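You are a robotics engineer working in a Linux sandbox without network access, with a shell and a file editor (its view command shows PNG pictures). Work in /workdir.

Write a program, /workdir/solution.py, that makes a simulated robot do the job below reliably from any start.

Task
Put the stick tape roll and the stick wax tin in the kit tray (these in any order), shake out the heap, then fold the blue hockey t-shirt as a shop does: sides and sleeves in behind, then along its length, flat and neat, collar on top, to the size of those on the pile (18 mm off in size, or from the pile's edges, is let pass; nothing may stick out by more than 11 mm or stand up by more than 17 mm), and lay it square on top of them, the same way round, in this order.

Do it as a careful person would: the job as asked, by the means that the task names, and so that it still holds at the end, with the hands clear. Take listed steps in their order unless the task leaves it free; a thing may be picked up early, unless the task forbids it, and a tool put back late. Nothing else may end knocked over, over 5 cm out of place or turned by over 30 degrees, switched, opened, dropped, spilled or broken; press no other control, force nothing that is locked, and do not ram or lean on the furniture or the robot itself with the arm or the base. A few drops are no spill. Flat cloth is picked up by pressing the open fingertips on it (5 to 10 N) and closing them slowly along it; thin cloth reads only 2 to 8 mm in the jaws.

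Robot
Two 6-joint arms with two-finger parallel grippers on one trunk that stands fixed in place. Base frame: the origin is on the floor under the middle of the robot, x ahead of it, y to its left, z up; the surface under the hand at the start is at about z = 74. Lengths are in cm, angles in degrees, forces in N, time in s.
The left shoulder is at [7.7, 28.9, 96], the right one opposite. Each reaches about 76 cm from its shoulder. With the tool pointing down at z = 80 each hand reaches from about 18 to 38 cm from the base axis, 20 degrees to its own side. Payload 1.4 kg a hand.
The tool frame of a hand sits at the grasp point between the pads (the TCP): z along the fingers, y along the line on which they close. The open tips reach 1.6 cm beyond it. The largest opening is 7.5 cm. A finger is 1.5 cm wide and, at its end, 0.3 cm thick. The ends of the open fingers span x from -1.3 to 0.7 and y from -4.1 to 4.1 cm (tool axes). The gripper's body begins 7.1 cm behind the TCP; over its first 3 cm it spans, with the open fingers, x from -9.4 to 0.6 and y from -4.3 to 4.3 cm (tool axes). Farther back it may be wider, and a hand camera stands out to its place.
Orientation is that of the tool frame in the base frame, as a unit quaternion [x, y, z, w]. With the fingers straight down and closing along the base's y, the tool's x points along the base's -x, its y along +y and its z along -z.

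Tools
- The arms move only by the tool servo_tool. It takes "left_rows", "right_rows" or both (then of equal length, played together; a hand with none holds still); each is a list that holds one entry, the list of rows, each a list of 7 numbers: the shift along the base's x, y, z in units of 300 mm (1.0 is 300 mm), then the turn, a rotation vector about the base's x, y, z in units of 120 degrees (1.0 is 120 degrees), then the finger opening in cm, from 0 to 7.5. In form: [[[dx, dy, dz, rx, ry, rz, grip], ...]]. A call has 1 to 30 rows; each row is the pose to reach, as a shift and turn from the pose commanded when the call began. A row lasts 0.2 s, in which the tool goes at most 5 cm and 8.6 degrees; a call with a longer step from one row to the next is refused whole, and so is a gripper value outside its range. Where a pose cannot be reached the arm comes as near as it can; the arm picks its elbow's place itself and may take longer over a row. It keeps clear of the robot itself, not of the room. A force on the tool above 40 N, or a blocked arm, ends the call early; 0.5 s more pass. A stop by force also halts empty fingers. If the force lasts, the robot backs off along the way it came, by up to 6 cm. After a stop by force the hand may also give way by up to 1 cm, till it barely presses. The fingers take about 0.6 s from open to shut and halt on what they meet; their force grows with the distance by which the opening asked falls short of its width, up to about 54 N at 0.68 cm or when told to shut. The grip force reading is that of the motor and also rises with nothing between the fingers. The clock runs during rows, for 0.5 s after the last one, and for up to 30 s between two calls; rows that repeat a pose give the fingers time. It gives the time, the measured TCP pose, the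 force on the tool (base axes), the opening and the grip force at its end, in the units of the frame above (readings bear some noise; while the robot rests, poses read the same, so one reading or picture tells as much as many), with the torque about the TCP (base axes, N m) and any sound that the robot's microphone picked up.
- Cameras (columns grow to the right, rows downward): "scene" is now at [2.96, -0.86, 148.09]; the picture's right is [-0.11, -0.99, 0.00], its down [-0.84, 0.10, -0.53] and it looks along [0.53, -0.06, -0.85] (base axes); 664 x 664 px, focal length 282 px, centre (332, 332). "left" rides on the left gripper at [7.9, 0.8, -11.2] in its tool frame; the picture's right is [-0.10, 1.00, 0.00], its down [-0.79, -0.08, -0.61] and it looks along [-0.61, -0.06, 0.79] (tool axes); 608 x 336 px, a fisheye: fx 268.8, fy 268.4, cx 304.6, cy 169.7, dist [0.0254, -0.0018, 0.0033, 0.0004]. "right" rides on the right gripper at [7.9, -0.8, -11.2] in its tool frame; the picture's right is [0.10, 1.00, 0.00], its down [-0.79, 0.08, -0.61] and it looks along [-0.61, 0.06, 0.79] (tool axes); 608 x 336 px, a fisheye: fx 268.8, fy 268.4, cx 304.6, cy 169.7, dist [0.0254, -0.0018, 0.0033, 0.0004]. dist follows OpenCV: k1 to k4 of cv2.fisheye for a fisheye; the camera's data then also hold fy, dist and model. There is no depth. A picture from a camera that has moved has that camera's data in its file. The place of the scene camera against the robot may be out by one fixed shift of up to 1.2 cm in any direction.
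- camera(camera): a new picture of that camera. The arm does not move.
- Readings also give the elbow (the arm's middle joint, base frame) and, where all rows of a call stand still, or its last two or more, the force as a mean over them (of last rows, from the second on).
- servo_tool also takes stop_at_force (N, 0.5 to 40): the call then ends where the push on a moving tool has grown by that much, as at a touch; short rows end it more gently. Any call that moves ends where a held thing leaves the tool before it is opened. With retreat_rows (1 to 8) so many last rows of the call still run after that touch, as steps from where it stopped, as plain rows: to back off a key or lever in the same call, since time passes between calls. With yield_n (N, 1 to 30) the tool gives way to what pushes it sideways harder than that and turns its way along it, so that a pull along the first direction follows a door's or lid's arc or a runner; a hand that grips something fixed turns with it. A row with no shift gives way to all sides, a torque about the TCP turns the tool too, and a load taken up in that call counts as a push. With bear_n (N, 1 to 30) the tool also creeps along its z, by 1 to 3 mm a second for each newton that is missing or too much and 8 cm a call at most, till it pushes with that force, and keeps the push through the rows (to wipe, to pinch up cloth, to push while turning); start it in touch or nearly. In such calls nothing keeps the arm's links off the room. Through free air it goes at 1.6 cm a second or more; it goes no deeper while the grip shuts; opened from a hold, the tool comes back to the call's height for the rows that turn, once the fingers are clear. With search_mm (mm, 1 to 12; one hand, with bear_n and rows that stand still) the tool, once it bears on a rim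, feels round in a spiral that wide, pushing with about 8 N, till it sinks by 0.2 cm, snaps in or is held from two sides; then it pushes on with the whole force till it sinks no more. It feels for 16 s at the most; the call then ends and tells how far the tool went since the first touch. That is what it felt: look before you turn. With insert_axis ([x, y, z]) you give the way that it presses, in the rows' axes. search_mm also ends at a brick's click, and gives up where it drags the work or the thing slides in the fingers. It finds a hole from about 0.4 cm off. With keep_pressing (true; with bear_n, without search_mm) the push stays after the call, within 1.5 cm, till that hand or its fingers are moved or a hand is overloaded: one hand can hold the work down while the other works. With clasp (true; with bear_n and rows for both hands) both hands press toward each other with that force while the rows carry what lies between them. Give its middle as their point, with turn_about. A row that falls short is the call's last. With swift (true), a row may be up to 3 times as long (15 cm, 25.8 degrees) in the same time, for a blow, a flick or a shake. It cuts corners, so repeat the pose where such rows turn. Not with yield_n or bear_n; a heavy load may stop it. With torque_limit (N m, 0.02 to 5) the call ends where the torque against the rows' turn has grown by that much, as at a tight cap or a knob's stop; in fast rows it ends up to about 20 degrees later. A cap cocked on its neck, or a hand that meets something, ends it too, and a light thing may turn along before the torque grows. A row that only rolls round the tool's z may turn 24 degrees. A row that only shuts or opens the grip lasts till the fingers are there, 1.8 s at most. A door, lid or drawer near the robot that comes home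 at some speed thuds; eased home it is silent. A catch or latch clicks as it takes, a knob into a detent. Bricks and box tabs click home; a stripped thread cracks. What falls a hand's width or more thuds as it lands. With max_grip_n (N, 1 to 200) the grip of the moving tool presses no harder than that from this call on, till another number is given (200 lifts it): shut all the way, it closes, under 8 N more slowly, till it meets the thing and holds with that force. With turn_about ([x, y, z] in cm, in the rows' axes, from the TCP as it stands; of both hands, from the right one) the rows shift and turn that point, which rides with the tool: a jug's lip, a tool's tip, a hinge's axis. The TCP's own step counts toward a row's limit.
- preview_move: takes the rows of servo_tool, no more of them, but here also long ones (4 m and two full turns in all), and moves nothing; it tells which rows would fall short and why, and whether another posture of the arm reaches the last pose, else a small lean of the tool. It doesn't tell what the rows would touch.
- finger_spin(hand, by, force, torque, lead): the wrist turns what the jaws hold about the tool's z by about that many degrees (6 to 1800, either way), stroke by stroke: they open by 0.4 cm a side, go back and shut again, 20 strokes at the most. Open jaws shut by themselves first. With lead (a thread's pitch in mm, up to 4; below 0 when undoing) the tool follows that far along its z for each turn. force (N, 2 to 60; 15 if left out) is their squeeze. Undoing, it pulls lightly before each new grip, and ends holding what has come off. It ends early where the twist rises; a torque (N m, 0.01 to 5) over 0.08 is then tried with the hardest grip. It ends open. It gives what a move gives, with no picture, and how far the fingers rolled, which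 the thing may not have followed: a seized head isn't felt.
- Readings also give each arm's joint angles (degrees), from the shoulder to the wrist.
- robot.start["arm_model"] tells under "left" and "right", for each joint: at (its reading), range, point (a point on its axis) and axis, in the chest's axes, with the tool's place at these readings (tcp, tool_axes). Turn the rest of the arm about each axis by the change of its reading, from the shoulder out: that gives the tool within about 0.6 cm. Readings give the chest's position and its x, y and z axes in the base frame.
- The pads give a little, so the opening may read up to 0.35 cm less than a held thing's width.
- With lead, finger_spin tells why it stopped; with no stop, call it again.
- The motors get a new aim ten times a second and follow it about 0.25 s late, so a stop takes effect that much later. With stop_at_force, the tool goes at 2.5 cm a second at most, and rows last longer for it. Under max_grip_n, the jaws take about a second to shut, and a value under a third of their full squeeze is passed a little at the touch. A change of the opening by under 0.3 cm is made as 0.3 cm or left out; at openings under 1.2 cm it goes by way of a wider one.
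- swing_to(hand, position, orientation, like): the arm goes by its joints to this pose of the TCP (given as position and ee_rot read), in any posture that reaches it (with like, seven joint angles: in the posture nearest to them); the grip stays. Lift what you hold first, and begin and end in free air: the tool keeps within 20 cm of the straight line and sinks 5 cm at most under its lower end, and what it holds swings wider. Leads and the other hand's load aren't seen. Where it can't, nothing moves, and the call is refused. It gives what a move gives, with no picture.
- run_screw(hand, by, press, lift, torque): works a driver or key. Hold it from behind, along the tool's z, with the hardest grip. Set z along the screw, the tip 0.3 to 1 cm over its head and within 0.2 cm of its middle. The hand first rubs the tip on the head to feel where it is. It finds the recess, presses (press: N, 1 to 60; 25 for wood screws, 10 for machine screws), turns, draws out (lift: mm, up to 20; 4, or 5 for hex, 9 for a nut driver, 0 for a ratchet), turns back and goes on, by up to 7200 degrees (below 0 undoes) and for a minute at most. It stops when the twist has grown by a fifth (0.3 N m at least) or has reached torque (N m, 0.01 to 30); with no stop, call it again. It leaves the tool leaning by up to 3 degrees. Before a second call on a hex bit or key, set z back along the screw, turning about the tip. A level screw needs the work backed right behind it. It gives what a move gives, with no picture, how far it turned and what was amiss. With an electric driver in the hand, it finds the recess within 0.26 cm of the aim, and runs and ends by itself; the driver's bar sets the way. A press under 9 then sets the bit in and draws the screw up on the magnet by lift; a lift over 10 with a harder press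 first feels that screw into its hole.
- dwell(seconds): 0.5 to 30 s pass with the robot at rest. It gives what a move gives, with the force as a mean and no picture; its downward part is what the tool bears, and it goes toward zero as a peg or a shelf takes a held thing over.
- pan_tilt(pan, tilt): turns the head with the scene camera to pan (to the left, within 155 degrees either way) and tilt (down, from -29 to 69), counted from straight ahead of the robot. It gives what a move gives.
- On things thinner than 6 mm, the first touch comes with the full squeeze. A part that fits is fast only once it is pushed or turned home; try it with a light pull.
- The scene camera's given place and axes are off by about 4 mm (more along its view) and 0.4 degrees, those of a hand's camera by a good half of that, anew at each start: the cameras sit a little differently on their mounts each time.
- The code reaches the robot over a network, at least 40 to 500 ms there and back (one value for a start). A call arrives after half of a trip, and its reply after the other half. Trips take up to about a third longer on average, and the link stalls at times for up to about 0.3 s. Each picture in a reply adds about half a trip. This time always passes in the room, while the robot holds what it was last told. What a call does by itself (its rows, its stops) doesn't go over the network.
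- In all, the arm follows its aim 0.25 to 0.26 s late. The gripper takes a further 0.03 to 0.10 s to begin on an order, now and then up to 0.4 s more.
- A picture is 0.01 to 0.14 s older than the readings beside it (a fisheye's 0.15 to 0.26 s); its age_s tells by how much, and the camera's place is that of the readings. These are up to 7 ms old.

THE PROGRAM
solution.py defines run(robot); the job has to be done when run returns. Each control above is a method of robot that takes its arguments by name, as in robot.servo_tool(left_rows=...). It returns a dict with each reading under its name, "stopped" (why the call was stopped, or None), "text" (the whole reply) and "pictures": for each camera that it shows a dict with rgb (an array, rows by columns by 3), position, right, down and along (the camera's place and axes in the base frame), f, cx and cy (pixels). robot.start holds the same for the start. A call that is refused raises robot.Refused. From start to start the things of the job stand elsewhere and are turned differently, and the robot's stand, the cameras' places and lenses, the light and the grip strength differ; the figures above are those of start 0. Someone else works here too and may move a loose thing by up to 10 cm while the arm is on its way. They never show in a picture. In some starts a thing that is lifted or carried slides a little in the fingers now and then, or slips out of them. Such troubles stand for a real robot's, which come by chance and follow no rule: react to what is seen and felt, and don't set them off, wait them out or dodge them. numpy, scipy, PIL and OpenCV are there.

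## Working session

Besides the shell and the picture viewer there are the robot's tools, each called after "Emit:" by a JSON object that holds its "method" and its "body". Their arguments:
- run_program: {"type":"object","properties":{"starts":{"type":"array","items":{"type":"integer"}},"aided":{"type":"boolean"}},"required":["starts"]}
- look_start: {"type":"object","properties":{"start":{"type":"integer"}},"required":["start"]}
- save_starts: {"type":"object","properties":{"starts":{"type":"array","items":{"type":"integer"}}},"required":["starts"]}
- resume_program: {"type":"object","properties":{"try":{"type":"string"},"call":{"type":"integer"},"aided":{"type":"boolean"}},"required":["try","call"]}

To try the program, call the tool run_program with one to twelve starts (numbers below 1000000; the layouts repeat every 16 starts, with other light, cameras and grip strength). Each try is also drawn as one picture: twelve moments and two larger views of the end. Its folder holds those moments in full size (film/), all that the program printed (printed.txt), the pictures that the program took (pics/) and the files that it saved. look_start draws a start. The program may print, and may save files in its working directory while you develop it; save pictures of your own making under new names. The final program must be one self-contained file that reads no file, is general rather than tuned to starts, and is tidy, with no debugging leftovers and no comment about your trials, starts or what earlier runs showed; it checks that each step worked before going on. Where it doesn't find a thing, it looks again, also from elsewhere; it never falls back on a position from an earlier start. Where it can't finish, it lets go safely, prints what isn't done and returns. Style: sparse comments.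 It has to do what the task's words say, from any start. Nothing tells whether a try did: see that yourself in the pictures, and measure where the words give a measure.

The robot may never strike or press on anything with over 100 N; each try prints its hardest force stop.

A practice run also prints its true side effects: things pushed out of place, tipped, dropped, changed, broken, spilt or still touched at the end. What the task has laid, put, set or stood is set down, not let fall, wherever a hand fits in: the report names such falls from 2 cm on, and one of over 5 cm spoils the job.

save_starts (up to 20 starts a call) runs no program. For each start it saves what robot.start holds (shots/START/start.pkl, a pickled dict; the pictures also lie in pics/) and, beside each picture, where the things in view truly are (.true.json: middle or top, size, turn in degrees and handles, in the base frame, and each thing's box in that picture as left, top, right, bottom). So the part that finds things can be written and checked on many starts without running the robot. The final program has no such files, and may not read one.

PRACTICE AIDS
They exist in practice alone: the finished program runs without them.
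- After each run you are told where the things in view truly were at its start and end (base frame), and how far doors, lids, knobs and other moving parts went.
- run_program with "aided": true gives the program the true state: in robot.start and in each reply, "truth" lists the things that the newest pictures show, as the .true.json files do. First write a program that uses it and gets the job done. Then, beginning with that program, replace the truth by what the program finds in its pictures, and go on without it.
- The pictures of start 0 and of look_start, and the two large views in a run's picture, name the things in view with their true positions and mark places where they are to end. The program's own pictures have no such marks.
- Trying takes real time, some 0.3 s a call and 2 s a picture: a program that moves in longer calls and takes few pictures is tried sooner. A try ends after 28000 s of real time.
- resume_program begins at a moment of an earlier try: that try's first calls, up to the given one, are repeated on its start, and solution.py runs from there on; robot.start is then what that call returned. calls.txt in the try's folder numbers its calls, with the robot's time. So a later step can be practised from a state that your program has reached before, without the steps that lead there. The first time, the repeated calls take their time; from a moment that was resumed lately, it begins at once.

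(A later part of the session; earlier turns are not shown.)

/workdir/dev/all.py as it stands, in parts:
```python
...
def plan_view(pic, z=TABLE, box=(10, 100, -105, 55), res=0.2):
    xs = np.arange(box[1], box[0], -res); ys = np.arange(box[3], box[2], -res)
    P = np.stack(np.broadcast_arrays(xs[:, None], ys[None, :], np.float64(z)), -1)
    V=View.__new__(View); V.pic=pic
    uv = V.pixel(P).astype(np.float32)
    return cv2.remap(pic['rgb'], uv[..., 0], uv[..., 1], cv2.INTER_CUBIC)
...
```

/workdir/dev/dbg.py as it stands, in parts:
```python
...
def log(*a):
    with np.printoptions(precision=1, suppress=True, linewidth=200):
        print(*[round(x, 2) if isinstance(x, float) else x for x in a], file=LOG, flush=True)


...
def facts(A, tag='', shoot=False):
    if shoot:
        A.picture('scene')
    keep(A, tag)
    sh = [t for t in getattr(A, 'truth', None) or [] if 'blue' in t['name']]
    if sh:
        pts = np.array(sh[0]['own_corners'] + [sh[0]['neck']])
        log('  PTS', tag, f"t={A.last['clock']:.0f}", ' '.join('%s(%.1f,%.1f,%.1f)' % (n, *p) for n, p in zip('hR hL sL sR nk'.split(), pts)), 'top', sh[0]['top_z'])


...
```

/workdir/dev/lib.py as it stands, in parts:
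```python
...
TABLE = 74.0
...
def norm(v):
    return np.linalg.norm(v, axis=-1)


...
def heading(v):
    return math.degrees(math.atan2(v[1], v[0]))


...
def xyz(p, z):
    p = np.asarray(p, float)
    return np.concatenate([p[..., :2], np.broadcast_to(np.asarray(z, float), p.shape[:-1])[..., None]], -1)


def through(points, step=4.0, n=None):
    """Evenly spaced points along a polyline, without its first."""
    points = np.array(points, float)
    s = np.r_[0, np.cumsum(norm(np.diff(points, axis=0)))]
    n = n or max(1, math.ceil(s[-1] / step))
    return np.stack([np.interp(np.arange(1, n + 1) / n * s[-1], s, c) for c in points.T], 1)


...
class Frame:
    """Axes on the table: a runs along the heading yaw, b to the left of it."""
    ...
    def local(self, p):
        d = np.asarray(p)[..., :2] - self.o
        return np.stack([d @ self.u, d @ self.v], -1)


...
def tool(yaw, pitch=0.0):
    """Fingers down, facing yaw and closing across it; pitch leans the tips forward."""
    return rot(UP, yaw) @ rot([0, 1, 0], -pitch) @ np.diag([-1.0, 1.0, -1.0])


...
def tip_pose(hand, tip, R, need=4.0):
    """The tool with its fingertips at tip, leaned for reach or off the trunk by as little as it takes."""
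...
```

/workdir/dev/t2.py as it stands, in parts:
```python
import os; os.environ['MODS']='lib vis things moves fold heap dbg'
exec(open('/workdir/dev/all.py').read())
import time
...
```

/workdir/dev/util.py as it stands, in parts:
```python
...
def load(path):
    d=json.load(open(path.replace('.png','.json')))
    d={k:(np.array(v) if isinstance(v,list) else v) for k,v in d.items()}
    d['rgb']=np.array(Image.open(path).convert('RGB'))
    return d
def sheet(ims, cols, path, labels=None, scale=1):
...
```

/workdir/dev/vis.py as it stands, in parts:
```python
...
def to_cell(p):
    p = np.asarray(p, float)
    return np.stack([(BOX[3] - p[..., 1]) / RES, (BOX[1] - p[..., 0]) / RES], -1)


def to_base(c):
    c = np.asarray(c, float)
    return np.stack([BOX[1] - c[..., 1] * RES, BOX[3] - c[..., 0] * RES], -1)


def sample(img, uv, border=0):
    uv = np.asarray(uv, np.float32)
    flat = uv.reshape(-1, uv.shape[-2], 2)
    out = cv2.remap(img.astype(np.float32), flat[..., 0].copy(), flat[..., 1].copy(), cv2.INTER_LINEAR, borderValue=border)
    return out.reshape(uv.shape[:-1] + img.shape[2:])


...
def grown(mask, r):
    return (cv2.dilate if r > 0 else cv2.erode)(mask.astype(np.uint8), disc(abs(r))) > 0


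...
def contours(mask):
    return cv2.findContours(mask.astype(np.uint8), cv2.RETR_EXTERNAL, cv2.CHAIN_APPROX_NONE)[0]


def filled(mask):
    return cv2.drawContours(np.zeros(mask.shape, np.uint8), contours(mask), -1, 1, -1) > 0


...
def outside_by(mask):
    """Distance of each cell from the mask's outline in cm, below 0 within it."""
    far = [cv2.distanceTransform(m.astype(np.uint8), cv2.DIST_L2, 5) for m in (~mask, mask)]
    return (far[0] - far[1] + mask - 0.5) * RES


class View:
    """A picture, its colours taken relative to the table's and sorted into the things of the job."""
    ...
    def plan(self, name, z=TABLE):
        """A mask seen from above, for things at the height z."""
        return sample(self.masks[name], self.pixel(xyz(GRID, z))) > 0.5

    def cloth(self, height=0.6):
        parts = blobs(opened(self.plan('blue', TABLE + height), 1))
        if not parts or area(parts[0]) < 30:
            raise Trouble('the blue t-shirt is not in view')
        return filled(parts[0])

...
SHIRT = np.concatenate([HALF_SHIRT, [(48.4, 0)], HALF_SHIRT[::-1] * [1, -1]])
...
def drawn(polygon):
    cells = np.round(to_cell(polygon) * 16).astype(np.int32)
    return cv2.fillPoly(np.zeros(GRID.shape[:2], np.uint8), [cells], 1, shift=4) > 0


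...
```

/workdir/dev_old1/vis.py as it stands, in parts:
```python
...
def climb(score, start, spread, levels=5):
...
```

View /workdir/v/a.png

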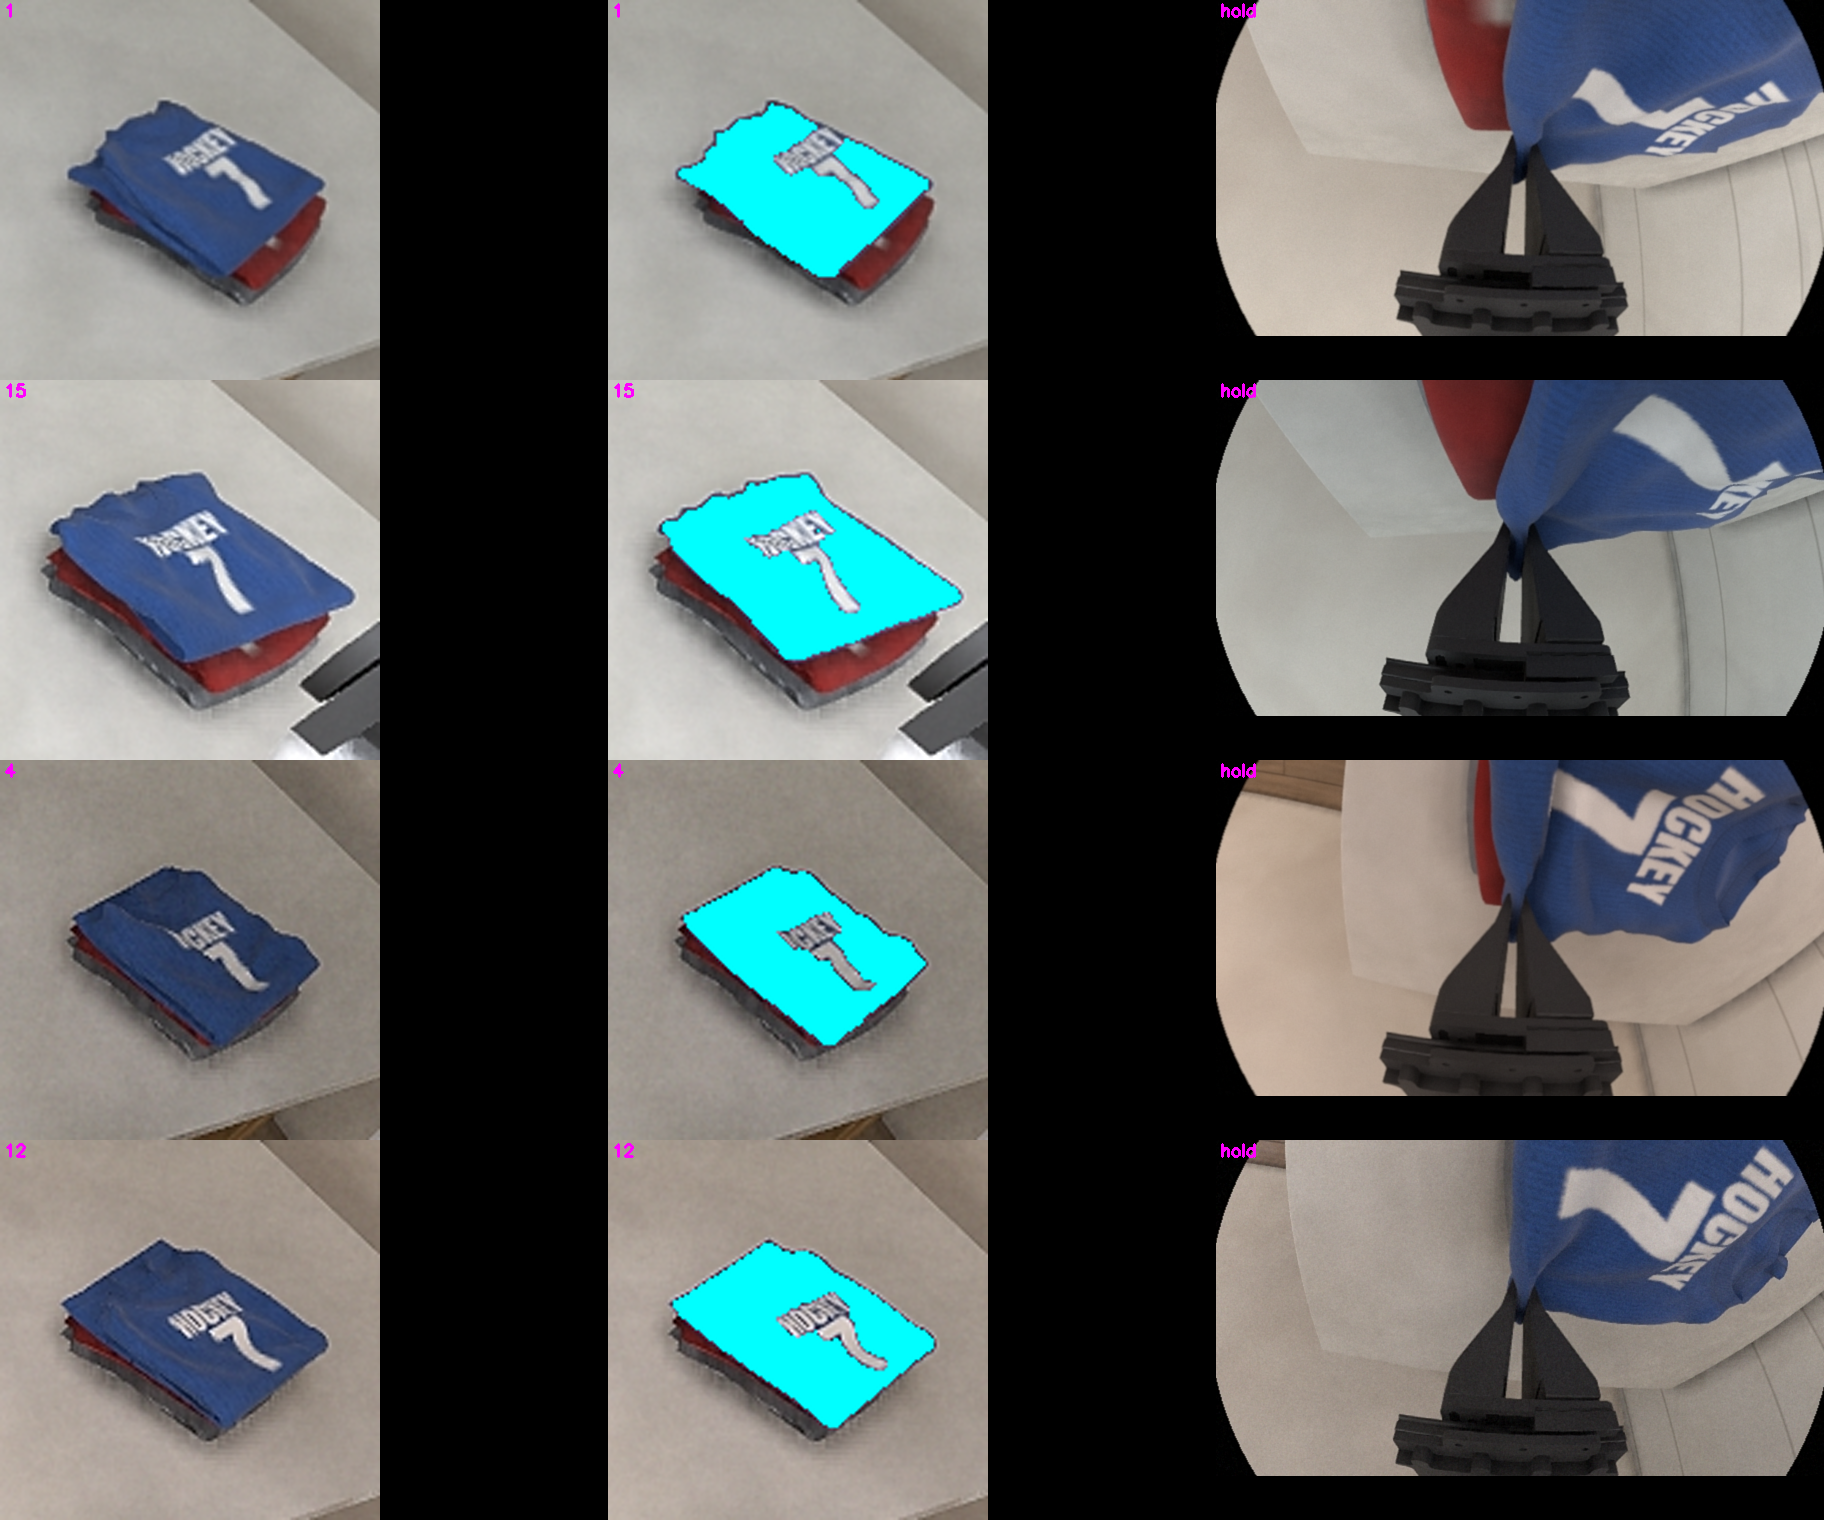

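```bash
cd /workdir; for s in 1 2 3 4 12 15; do echo == $s; grep -E "PTS (look|down|packet|tow|end)" runs/023_start$s/log.txt | tail -11 | awk '{print $2,$3,$NF}' | tr '\n' ';'; echo; grep -E "PTS (packet|end) " runs/023_start$s/log.txt; done; python3 - <<'E'
from PIL import Image
import glob
ims=[]
for s in (2,3,4,12):
    for t in ('packet','pile2'):
        f=sorted(glob.glob(f'/workdir/runs/023_start{s}/tags/*_{t}_right.png'))[-1]
        ims.append(Image.open(f).crop((140,70,470,220)).rotate(180).resize((825,375),Image.BICUBIC))
W=Image.new('RGB',(1650,1500))
for i,im in enumerate(ims): W.paste(im,(825*(i%2),375*(i//2)))
W.save('/workdir/v/b.png')
E
```

```text
== 1
look t=230 77.2;look t=245 76.8;down t=284 78.8;look t=298 78.6;packet t=314 78.6;tow t=345 81.9;tow t=348 84.2;tow t=351 83.8;tow t=353 82.5;end t=360 81.9;end2 t=409 81.9;
  PTS packet t=314 hR(27.7,-11.1,75.2) hL(27.2,-6.7,75.5) sL(32.3,-11.8,76.0) sR(36.1,-6.2,74.5) nk(28.2,-2.2,77.8) top 78.6
  PTS end t=360 hR(56.0,-63.7,78.4) hL(58.0,-67.8,78.7) sL(50.6,-64.9,79.9) sR(49.0,-70.1,78.6) nk(59.7,-71.9,79.0) top 81.9
== 2
look t=183 76.7;look t=197 76.4;down t=236 79.9;look t=243 77.6;packet t=258 77.6;tow t=290 80.5;tow t=293 84.3;tow t=295 83.4;tow t=297 83.0;end t=304 81.6;end2 t=341 81.3;
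  PTS packet t=258 hR(24.1,1.2,75.0) hL(23.5,5.4,76.0) sL(30.9,-0.7,75.3) sR(31.4,1.4,74.5) nk(23.9,3.7,75.3) top 77.6
  PTS end t=304 hR(53.2,-61.0,79.1) hL(55.7,-64.6,79.8) sL(45.4,-63.0,79.3) sR(46.9,-64.6,78.7) nk(53.4,-64.8,79.1) top 81.6
== 3
look t=220 78.0;look t=234 77.5;down t=266 79.8;look t=273 78.2;packet t=288 78.2;tow t=319 82.9;tow t=321 83.0;tow t=323 82.3;tow t=325 82.6;end t=331 81.9;end2 t=369 81.2;
  PTS packet t=288 hR(27.0,-3.7,74.9) hL(28.2,0.1,75.6) sL(34.3,-3.3,76.2) sR(38.6,2.4,75.1) nk(27.1,-0.5,76.1) top 78.2
  PTS end t=331 hR(60.1,-62.6,79.1) hL(58.4,-66.4,79.7) sL(51.5,-63.0,80.5) sR(47.4,-67.1,79.0) nk(57.4,-67.4,79.8) top 81.9
== 4
look t=191 77.4;look t=206 77.5;down t=253 78.7;look t=266 77.9;packet t=282 77.9;tow t=319 80.4;tow t=322 84.1;tow t=325 82.9;tow t=327 82.7;end t=338 82.3;end2 t=374 82.2;
  PTS packet t=282 hR(28.9,-4.5,75.6) hL(27.9,-3.2,75.7) sL(37.2,-7.3,76.4) sR(40.9,-5.8,75.2) nk(27.4,-2.8,76.7) top 77.9
  PTS end t=338 hR(52.9,-59.7,79.7) hL(53.6,-60.7,79.8) sL(44.2,-57.7,81.0) sR(40.7,-58.9,79.0) nk(52.8,-62.4,79.4) top 82.3
== 12
look t=190 77.2;look t=204 76.3;down t=252 78.3;look t=265 77.6;packet t=280 77.6;tow t=305 80.4;tow t=308 84.2;tow t=310 83.2;tow t=312 82.8;end t=321 81.6;end2 t=367 81.6;
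  PTS packet t=280 hR(26.0,-6.7,75.0) hL(24.8,-0.7,76.0) sL(36.3,-8.0,75.3) sR(37.9,-1.6,74.5) nk(26.6,-2.8,74.7) top 77.6
  PTS end t=321 hR(58.0,-56.4,79.1) hL(59.8,-61.8,79.9) sL(47.3,-57.4,79.6) sR(47.0,-63.5,78.7) nk(56.6,-61.9,79.8) top 81.6
== 15
look t=207 77.2;look t=222 76.5;down t=267 78.8;look t=275 77.9;packet t=291 77.9;tow t=327 81.2;tow t=331 83.2;tow t=333 82.5;tow t=335 82.9;end t=344 81.7;end2 t=387 81.5;
  PTS packet t=291 hR(20.8,-2.8,75.7) hL(26.1,10.3,74.5) sL(28.4,-1.3,74.5) sR(33.5,-2.8,74.5) nk(19.8,-2.2,75.5) top 77.9
  PTS end t=344 hR(51.2,-80.1,78.8) hL(46.2,-92.4,76.4) sL(43.4,-81.5,78.8) sR(38.9,-80.4,78.6) nk(51.7,-81.3,79.0) top 81.7
```

View /workdir/v/b.png

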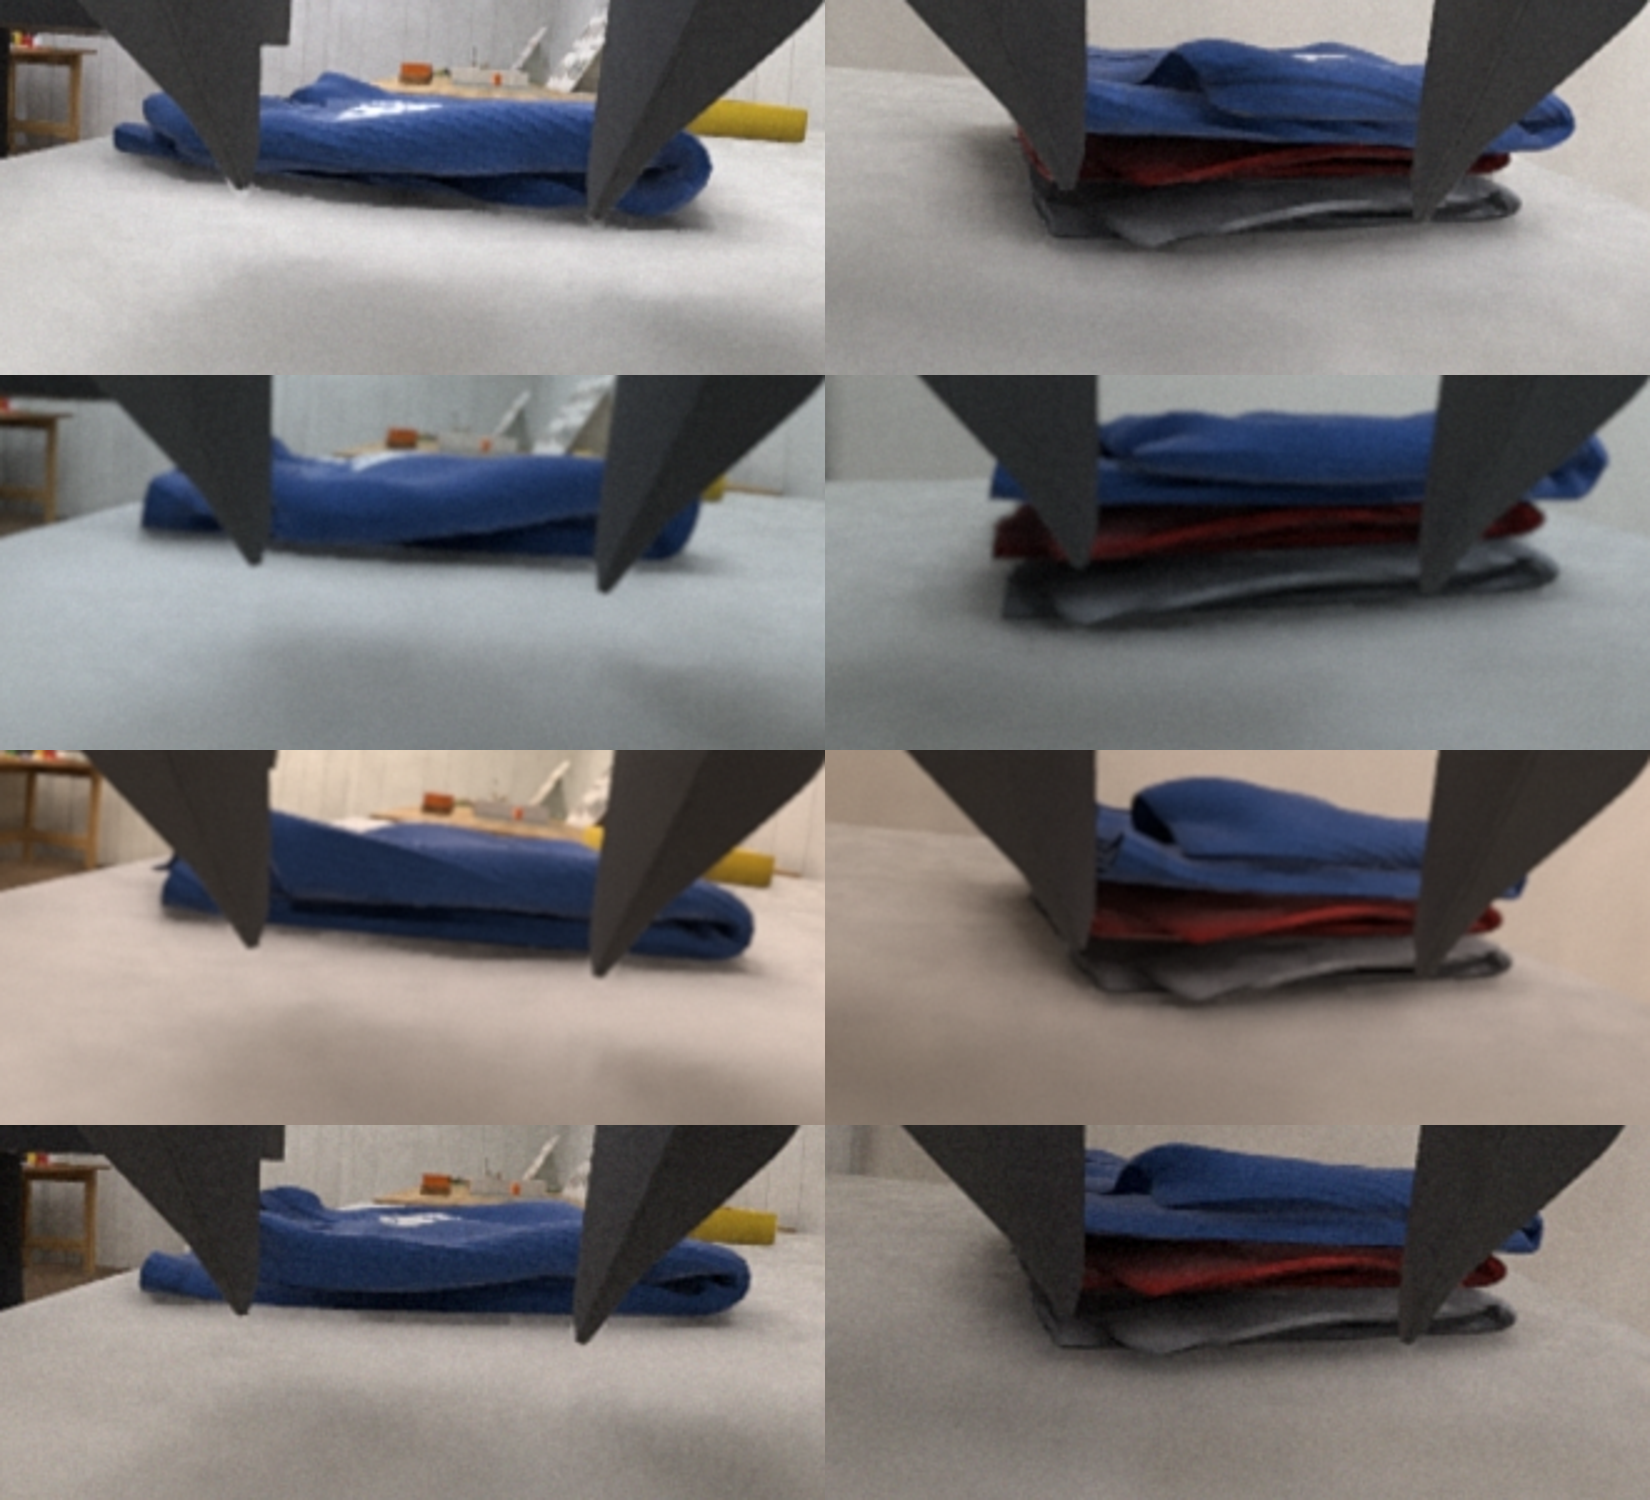

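```bash
cd /workdir; RES=0.2 BOX="(12,78,-34,26)" python3 dev/show.py 5 $(for s in 15 1 4; do ls runs/023_start$s/tags/*{look,held}_scene.png | sort | tail -7 | head -5; done); grep -E "PTS (look|drawn|held)|^place|^edge" runs/023_start15/log.txt runs/023_start1/log.txt | cut -c1-190 | sed 's/runs.023_start//; s/log.txt//'
```

```text
15/:edge 19.0 45.0 {'real': 4200, 'sides': True, 'press': [(-6, -4), (1, 0), (-7, 5)], 'low': 2.1, 'relay': False, 'ways': [(2.0, 15, 10, 2.2), (3.5, 15, 10, 3.5), (2.0,
15/:  PTS look t=70 hR(19.0,-50.8,74.2) hL(20.3,-14.4,74.3) sL(59.3,-6.6,74.3) sR(57.3,-61.4,74.3) nk(68.0,-34.4,74.2) top 74.7
15/:place [20.3  7.2] 4.0 ('right', 'left') 62.44 without the tray 34.92
15/:  PTS look t=99 hR(19.0,-50.8,74.2) hL(20.3,-14.4,74.3) sL(59.3,-6.6,74.3) sR(57.3,-61.4,74.3) nk(68.0,-34.4,74.2) top 74.7
15/:place [22.3 -1.8] 2.0 ('left', 'right') 34.91 without the tray 34.91
15/:  PTS drawn t=137 hR(21.0,-19.8,74.2) hL(25.6,13.0,74.2) sL(61.2,20.9,81.5) sR(59.2,-30.6,74.2) nk(69.7,-3.5,74.2) top 81.6
15/:  PTS held t=145 hR(20.7,-20.9,74.2) hL(25.5,8.1,74.8) sL(60.0,-2.7,75.3) sR(59.2,-30.5,74.2) nk(69.1,-3.2,74.2) top 77.0
15/:  PTS look t=152 hR(20.7,-20.9,74.2) hL(25.9,8.2,75.1) sL(59.3,-6.4,76.0) sR(59.2,-30.5,74.2) nk(69.1,-3.2,74.2) top 76.8
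15/:place 2 [20.2 -2.1] [20.2 -2.1]
15/:  PTS held t=199 hR(19.6,-8.1,76.2) hL(25.6,8.2,75.1) sL(58.3,-3.0,75.3) sR(59.8,0.1,76.2) nk(68.3,-2.3,74.2) top 77.9
15/:  PTS look t=207 hR(20.5,-6.6,76.4) hL(25.7,8.4,75.1) sL(58.7,-3.2,75.8) sR(60.3,1.8,75.5) nk(68.5,-2.3,74.2) top 77.2
15/:  PTS look t=222 hR(14.2,-6.4,75.0) hL(18.6,7.8,75.3) sL(51.8,-3.6,75.8) sR(53.3,1.5,75.5) nk(61.9,-2.4,74.2) top 76.5
15/:  PTS look t=275 hR(20.8,-2.8,75.7) hL(26.1,10.3,74.5) sL(28.4,-1.3,74.5) sR(33.5,-2.8,74.5) nk(19.8,-2.2,75.5) top 77.9
1/:edge 24.0 50.5 {'real': 4200, 'sides': True, 'press': [(-6, -4), (1, 0), (-7, 5)], 'low': 2.1, 'relay': False, 'ways': [(2.0, 15, 10, 2.2), (3.5, 15, 10, 3.5), (2.0, 
1/:  PTS look t=83 hR(26.3,-47.3,74.2) hL(26.5,-10.8,74.3) sL(65.2,-1.9,74.3) sR(64.9,-56.7,74.3) nk(74.8,-29.4,74.2) top 74.7
1/:place [26.6 -2.5] -15.0 ('left', 'right') 61.31 without the tray 31.81
1/:  PTS look t=119 hR(26.3,-47.3,74.2) hL(26.5,-10.8,74.3) sL(65.2,-1.9,74.3) sR(64.9,-56.7,74.3) nk(74.8,-29.4,74.2) top 74.7
1/:place [22.1 -1. ] 0.0 ('left', 'right') 31.8 without the tray 31.8
1/:  PTS drawn t=162 hR(22.5,-19.3,74.2) hL(24.0,13.5,76.0) sL(60.5,22.7,84.4) sR(61.4,-27.7,74.2) nk(69.8,0.2,74.2) top 85.4
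1/:  PTS held t=167 hR(22.1,-19.4,74.0) hL(25.5,5.0,75.8) sL(62.7,-5.8,75.9) sR(60.9,-28.1,74.2) nk(69.7,-0.9,74.2) top 77.8
1/:  PTS look t=175 hR(22.1,-19.4,74.0) hL(24.8,3.6,76.3) sL(62.0,-10.5,75.3) sR(60.9,-28.1,74.2) nk(69.7,-0.8,74.2) top 76.7
1/:place 2 [21.7 -0.8] [21.7 -0.8]
1/:  PTS held t=222 hR(22.2,-9.5,76.0) hL(24.5,2.4,76.4) sL(61.3,-11.6,74.9) sR(60.9,-3.9,77.0) nk(69.5,-2.5,74.2) top 77.5
1/:  PTS look t=230 hR(22.6,-6.8,76.1) hL(24.5,2.4,76.4) sL(61.3,-11.7,74.9) sR(59.7,-0.9,76.4) nk(69.5,-2.5,74.2) top 77.2
1/:  PTS look t=245 hR(19.2,-7.9,64.5) hL(19.5,-2.0,64.1) sL(51.3,-9.6,74.9) sR(48.9,1.0,76.4) nk(59.0,0.1,74.2) top 76.8
1/:  PTS look t=298 hR(27.7,-11.1,75.2) hL(27.2,-6.7,75.5) sL(32.3,-11.8,76.0) sR(36.1,-6.2,74.5) nk(28.2,-2.2,77.8) top 78.6
```

View /workdir/v/a.png

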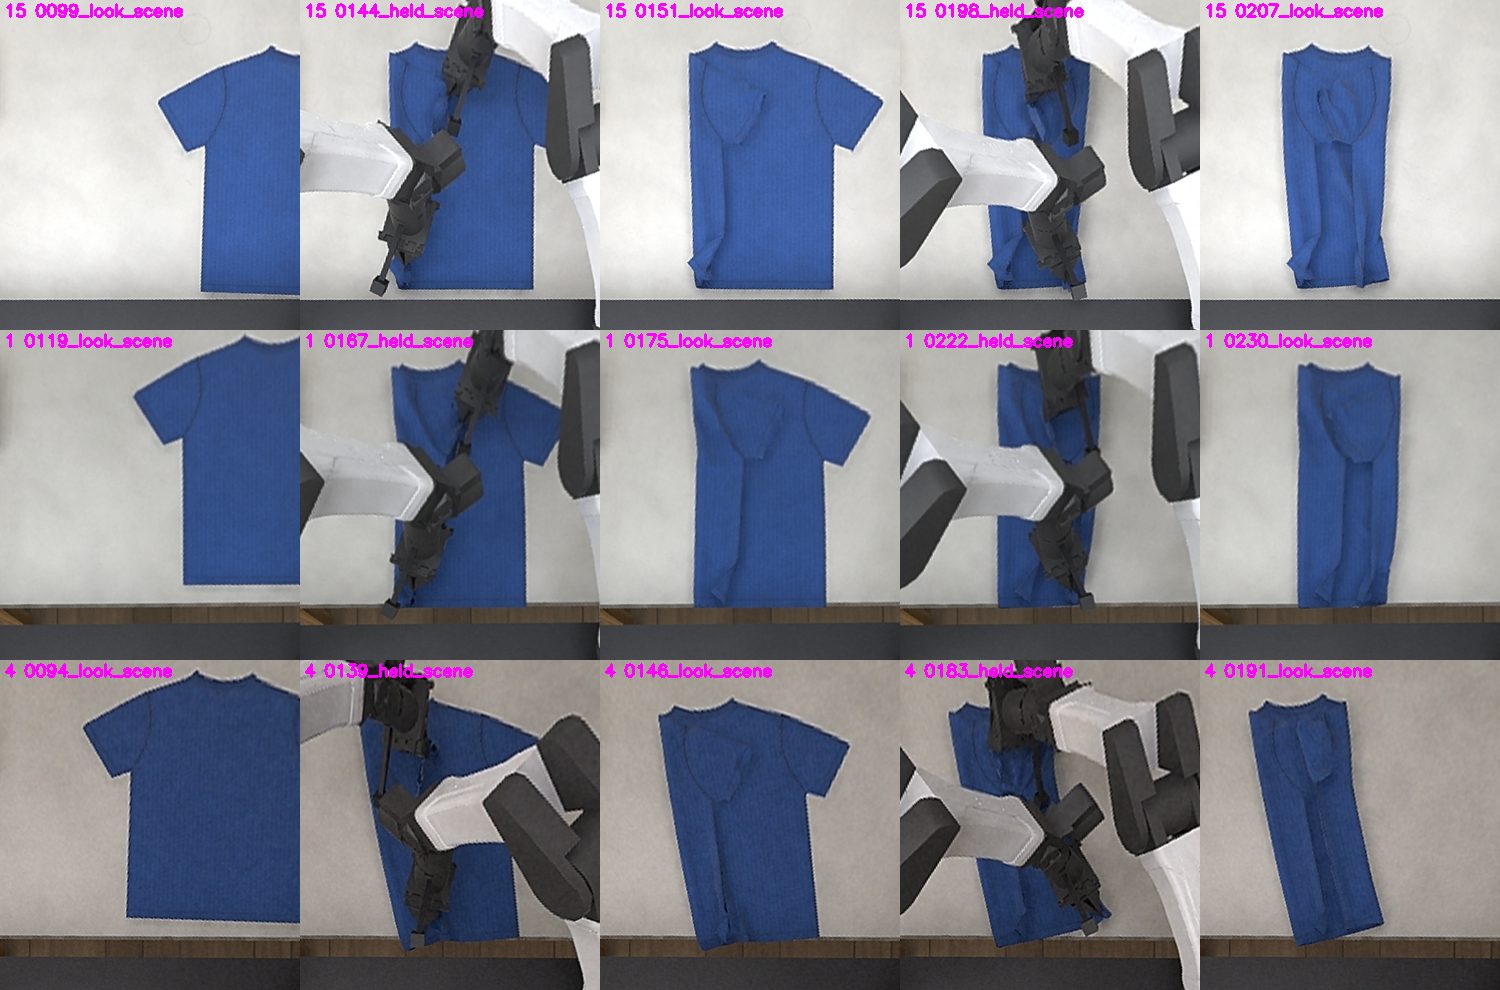

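```bash
cd /workdir; cp -r dev dev_old5; cat dev/all.py dev/util.py dev/mk.sh; ls runs/023_start*/tags/*across_scene.png; grep -c across runs/02[0-2]_start*/log.txt | grep -v ':0'; grep -E "^edge" runs/023_start{5,7,8,9,13,14}/log.txt | cut -c1-50
```

```text
import os,sys
sys.path.insert(0,'/workdir/dev')
from util import *
__name__='lib'
for _f in os.environ.get('MODS','lib vis dbg').split():
    exec(compile(open(f'/workdir/dev/{_f}.py').read(),_f+'.py','exec'))
def hand_pose(pic,side):
    """tool pose from the camera's"""
    s=1 if side=='left' else -1
    C=np.array([[-0.10*s,1,0],[-0.79,-0.08*s,-0.61],[-0.61,-0.06*s,0.79]]).T
    U,_,V=np.linalg.svd(C); C=U@V
    R=np.stack([pic['right'],pic['down'],pic['along']],1)@C.T
    return pic['position']-R@np.array([7.9,0.8*s,-11.2]),R
def truth0(i):
    return {t['name']:t for t in json.load(open(f'/workdir/shots/{i%16}/pics/000_scene.true.json'))['things']}
def plan_view(pic, z=TABLE, box=(10, 100, -105, 55), res=0.2):
    xs = np.arange(box[1], box[0], -res); ys = np.arange(box[3], box[2], -res)
    P = np.stack(np.broadcast_arrays(xs[:, None], ys[None, :], np.float64(z)), -1)
    V=View.__new__(View); V.pic=pic
    uv = V.pixel(P).astype(np.float32)
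    return cv2.remap(pic['rgb'], uv[..., 0], uv[..., 1], cv2.INTER_CUBIC)
np.set_printoptions(precision=1,suppress=True,linewidth=180)
PARK={h:(xyz(base_of(h)+28*dirv(80*s),96),tool(80*s)) for h,s in SIDE.items()}
def parked(i): return load(sorted(glob.glob(f'/workdir/runs/00[45]_start{i%16}/pics/*scene.png'))[-1])
import json, glob, sys, numpy as np, cv2
from PIL import Image
def load(path):
    d=json.load(open(path.replace('.png','.json')))
    d={k:(np.array(v) if isinstance(v,list) else v) for k,v in d.items()}
    d['rgb']=np.array(Image.open(path).convert('RGB'))
    return d
def sheet(ims, cols, path, labels=None, scale=1):
    h=max(i.shape[0] for i in ims); w=max(i.shape[1] for i in ims)
    rows=(len(ims)+cols-1)//cols
    W=np.zeros((rows*h,cols*w,3),np.uint8)
    for k,i in enumerate(ims):
        i=np.ascontiguousarray(i).copy()
        if i.ndim==2: i=np.dstack([i]*3)
        if labels: cv2.putText(i,str(labels[k]),(4,16),0,0.55,(255,0,255),2)
        W[k//cols*h:k//cols*h+i.shape[0],k%cols*w:k%cols*w+i.shape[1]]=i
    if scale!=1: W=cv2.resize(W,None,fx=scale,fy=scale,interpolation=cv2.INTER_AREA if scale<1 else cv2.INTER_CUBIC)
    Image.fromarray(W).save(path)
#!/bin/bash
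cd /workdir/dev; cat lib.py vis.py things.py moves.py fold.py heap.py tow.py dbg.py main.py "$@" > ../solution.py; python3 -c "import ast;ast.parse(open('../solution.py').read())"
runs/023_start13/tags/0216_across_scene.png
runs/023_start13/tags/0294_across_scene.png
runs/023_start13/tags/0354_across_scene.png
runs/023_start14/tags/0208_across_scene.png
runs/023_start5/tags/0209_across_scene.png
runs/023_start5/tags/0278_across_scene.png
runs/023_start5/tags/0390_across_scene.png
runs/023_start7/tags/0270_across_scene.png
runs/023_start8/tags/0325_across_scene.png
runs/023_start9/tags/0265_across_scene.png
runs/023_start9/tags/0325_across_scene.png
runs/022_start0/log.txt:9
runs/022_start1/log.txt:9
runs/022_start10/log.txt:13
runs/022_start12/log.txt:8
runs/022_start15/log.txt:13
runs/022_start2/log.txt:15
runs/022_start3/log.txt:8
runs/022_start4/log.txt:8
runs/022_start5/log.txt:13
runs/022_start7/log.txt:10
runs/022_start8/log.txt:13
runs/022_start9/log.txt:12
runs/023_start5/log.txt:edge 29.25 45.75 {'real': 
runs/023_start7/log.txt:edge 24.5 60.0 {'real': 42
runs/023_start8/log.txt:edge 27.75 56.25 {'real': 
runs/023_start9/log.txt:edge 23.25 60.0 {'real': 4
runs/023_start13/log.txt:edge 27.75 55.0 {'real': 
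runs/023_start14/log.txt:edge 28.25 45.75 {'real':
```

```bash
cd /workdir; cat >> dev/vis.py <<'E'


CORNERS = SHIRT[[0, 3, -4, -1]]


def fit_halves(mask, seen, left, right):
    """Explains the outline of the t-shirt that lies doubled along the line between two hands.

    Returns the misfit, the two held points of the t-shirt, and for each of its corners the place and how far it lies clear."""
    line, rim, field = Frame(left, heading(right - left)), through([*SHIRT, SHIRT[0]], 1.5), outside_by(mask)
    span = norm(right - left)
    outline = to_base(max(contours(mask), key=len)[::6, 0])
    outline = outline[(line.local(outline)[:, 1] > 5) & (sample(grown(seen, -4), to_cell(outline)) > 0.5)]

    def laid(points, held, slack):
        t, h = Frame(held[0], heading(held[1] - held[0])).local(points).T
        length = norm(held[1] - held[0])
        return line(t + (span - length) / 2 + slack[2], np.maximum(np.abs(h) - np.where(h > 0, *slack[:2]), 0)), h

    def misfit(held, slack):
        points = laid(rim, held, slack)[0]
        stray = np.clip(sample(field, to_cell(points)), 0, 6) * (sample(seen, to_cell(points)) > 0.5)
        return float(2 * stray.mean() + np.minimum(norm(outline[:, None] - points).min(1), 6).mean())

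    def refined(held, slack):
        def cost(q):
            return (misfit(q[:4].reshape(2, 2), q[4:]) + 0.02 * norm(q[:4] - held.ravel()) ** 2
                    + 0.01 * norm(q[4:] - [5, 5, 0]) ** 2)

        q, score = climb(lambda q: -cost(q), [*held.ravel(), *slack], [1] * 7, 2)
        return -score, q[:4].reshape(2, 2), q[4:]

    if len(outline) < 12:
        return 9.0, None, []
    pairs = [np.array([p, q]) for p in rim[rim[:, 1] >= 0] for q in rim if 0 < norm(p - q) - span < 7]
    tried = sorted(((held, (lost, lost, 0)) for held in pairs for lost in (3.5, 7)), key=lambda o: misfit(*o))
    cost, held, slack = min((refined(*o) for o in tried[:12]), key=lambda f: f[0], default=(9.0, None, None))
    if held is None:
        return cost, None, []
    points, sides = laid(rim, held, slack)
    corners = []
    for p, h in zip(*laid(CORNERS, held, slack)):
        other = filled(drawn(points[sides * h < 0])) if (sides * h < 0).sum() > 2 else np.zeros_like(mask)
        corners.append((p, min(float(sample(outside_by(other), to_cell(p[None]))[0]), line.local(p)[1] - 3)))
    return cost, held, corners
E
cat > /tmp/t5.py <<'E'
import sys,re,time
exec(open('/workdir/dev/all.py').read())
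ims=[];labs=[]
run=sys.argv[1]
for f in sorted(glob.glob(f'/workdir/runs/{run}_start*/tags/*across_scene.png')):
    d=f.split('/tags')[0]; t=int(f.split('/')[-1][:4]); txt=open(d+'/log.txt').read()
    E=float(re.search(r'edge ([\d.]+)',txt)[1])
    m=[m for m in re.finditer(r'PTS across t=(\d+) (.*) top.*\nACROSS ([\d.]+)',txt) if abs(int(m[1])-t)<=1][0]
    span=float(m[3])-2; x=max(E+1.5,27)
    tr=np.array([[float(v) for v in g.split(',')] for g in re.findall(r'\(([^)]*)\)',m[2])])
    L,R=np.array([x,-2+span/2]),np.array([x,-2-span/2])
    arms={h:tip_pose(h,xyz(p,77.5),tool(0)) for h,p in (('left',L),('right',R))}
    p=load(f); v=View(p,arms=arms); mask=v.cloth()
    t0=time.time(); cost,held,cs=fit_halves(mask,v.plan('seen',TABLE+0.6),L,R)
    print(f.split('start')[1][:12],round(span+2,1),'cost',round(cost,2),held.ravel() if held is not None else None,[(np.round(p,0).tolist(),round(c,1)) for p,c in cs],round(time.time()-t0,1))
    box=(18,72,-42,38); res=0.2
    im=plan_view(p,74.6,box,res).copy()
    px=lambda q:(int((box[3]-q[1])/res),int((box[1]-q[0])/res))
    for n,q in zip('hR hL sL sR nk'.split(),tr): cv2.circle(im,px(q),3,(255,0,0),-1); cv2.putText(im,n,px(q),0,0.45,(255,0,0),1)
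    for n,(q,c) in zip('HTTH',cs): cv2.circle(im,px(q),7,(0,255,0) if c>2.5 else (255,255,0),1); cv2.putText(im,n,(px(q)[0]-18,px(q)[1]),0,0.5,(0,160,0),2)
    ims.append(im); labs.append(f.split('start')[1].split('/')[0]+f' {t} {cost:.2f}')
sheet(ims,4,'/workdir/v/a.png',labs)
E
python3 /tmp/t5.py 023
```

```text
13/tags/0216 51.8 cost 1.04 [ 0.  17.3 48.8 -3.4] [([29.0, 24.0], np.float64(-3.0)), ([50.0, -8.0], 2.0), ([48.0, -29.0], 12.3), ([55.0, 10.0], 16.8)] 0.8
13/tags/0294 54.2 cost 0.79 [ 1.5 18.7 48.5 -8.1] [([29.0, 26.0], np.float64(-3.0)), ([49.0, -3.0], 0.0), ([44.0, -30.0], 10.4), ([55.0, 8.0], 12.1)] 0.5
13/tags/0354 57.4 cost 5.96 [ -3.   19.8  40.9 -16.6] [([29.0, 17.0], np.float64(-3.0)), ([50.0, -7.0], 6.9), ([29.0, -42.0], np.float64(-3.0)), ([43.0, -6.0], -2.0)] 0.5
14/tags/0208 58.9 cost 0.66 [  1.   17.7  40.5 -23.3] [([30.0, 29.0], np.float64(-3.0)), ([58.0, 8.0], 9.6), ([30.0, -31.0], np.float64(-3.0)), ([50.0, 2.0], -5.6)] 0.4
5/tags/0209_ 56.7 cost 1.4 [ 42.8  22.8   0.5 -16.2] [([51.0, -8.0], -4.6), ([31.0, 27.0], np.float64(-2.3)), ([58.0, -10.0], 7.2), ([31.0, -33.0], np.float64(-3.0))] 0.5
5/tags/0278_ 57.7 cost 1.07 [ 42.5  21.9   0.9 -18.2] [([51.0, -6.0], -6.2), ([31.0, 28.0], np.float64(-2.9)), ([60.0, -10.0], 9.4), ([31.0, -32.0], np.float64(-3.0))] 0.4
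5/tags/0390_ 56.0 cost 0.83 [ 39.9  23.9   0.  -13.7] [([51.0, -8.0], -5.5), ([31.0, 27.0], np.float64(-2.6)), ([60.0, -11.0], 9.7), ([31.0, -33.0], np.float64(-3.0))] 0.5
7/tags/0270_ 58.7 cost 2.99 [ 40.9  25.9  -0.5 -16.2] [([51.0, -7.0], -6.2), ([30.0, 27.0], np.float64(0.2)), ([63.0, -12.0], 13.0), ([29.0, -33.0], np.float64(-0.7))] 0.7
8/tags/0325_ 48.4 cost 1.15 [ 1.  13.8 49.5 -7.6] [([29.0, 28.0], np.float64(-3.0)), ([50.0, -3.0], 5.2), ([45.0, -25.0], 9.3), ([52.0, 14.0], 14.0)] 1.1
9/tags/0265_ 53.3 cost 0.9 [ 41.1  23.6  -0.5 -15.2] [([50.0, -7.0], -5.0), ([30.0, 27.0], np.float64(-0.0)), ([59.0, -10.0], 10.0), ([27.0, -32.0], np.float64(-3.0))] 0.6
9/tags/0325_ 51.5 cost 1.85 [ 33.1  24.5  38.4 -27. ] [([58.0, 21.0], 23.1), ([31.0, 26.0], np.float64(0.7)), ([27.0, -28.0], np.float64(-3.0)), ([62.0, -15.0], 24.9)] 1.1
```

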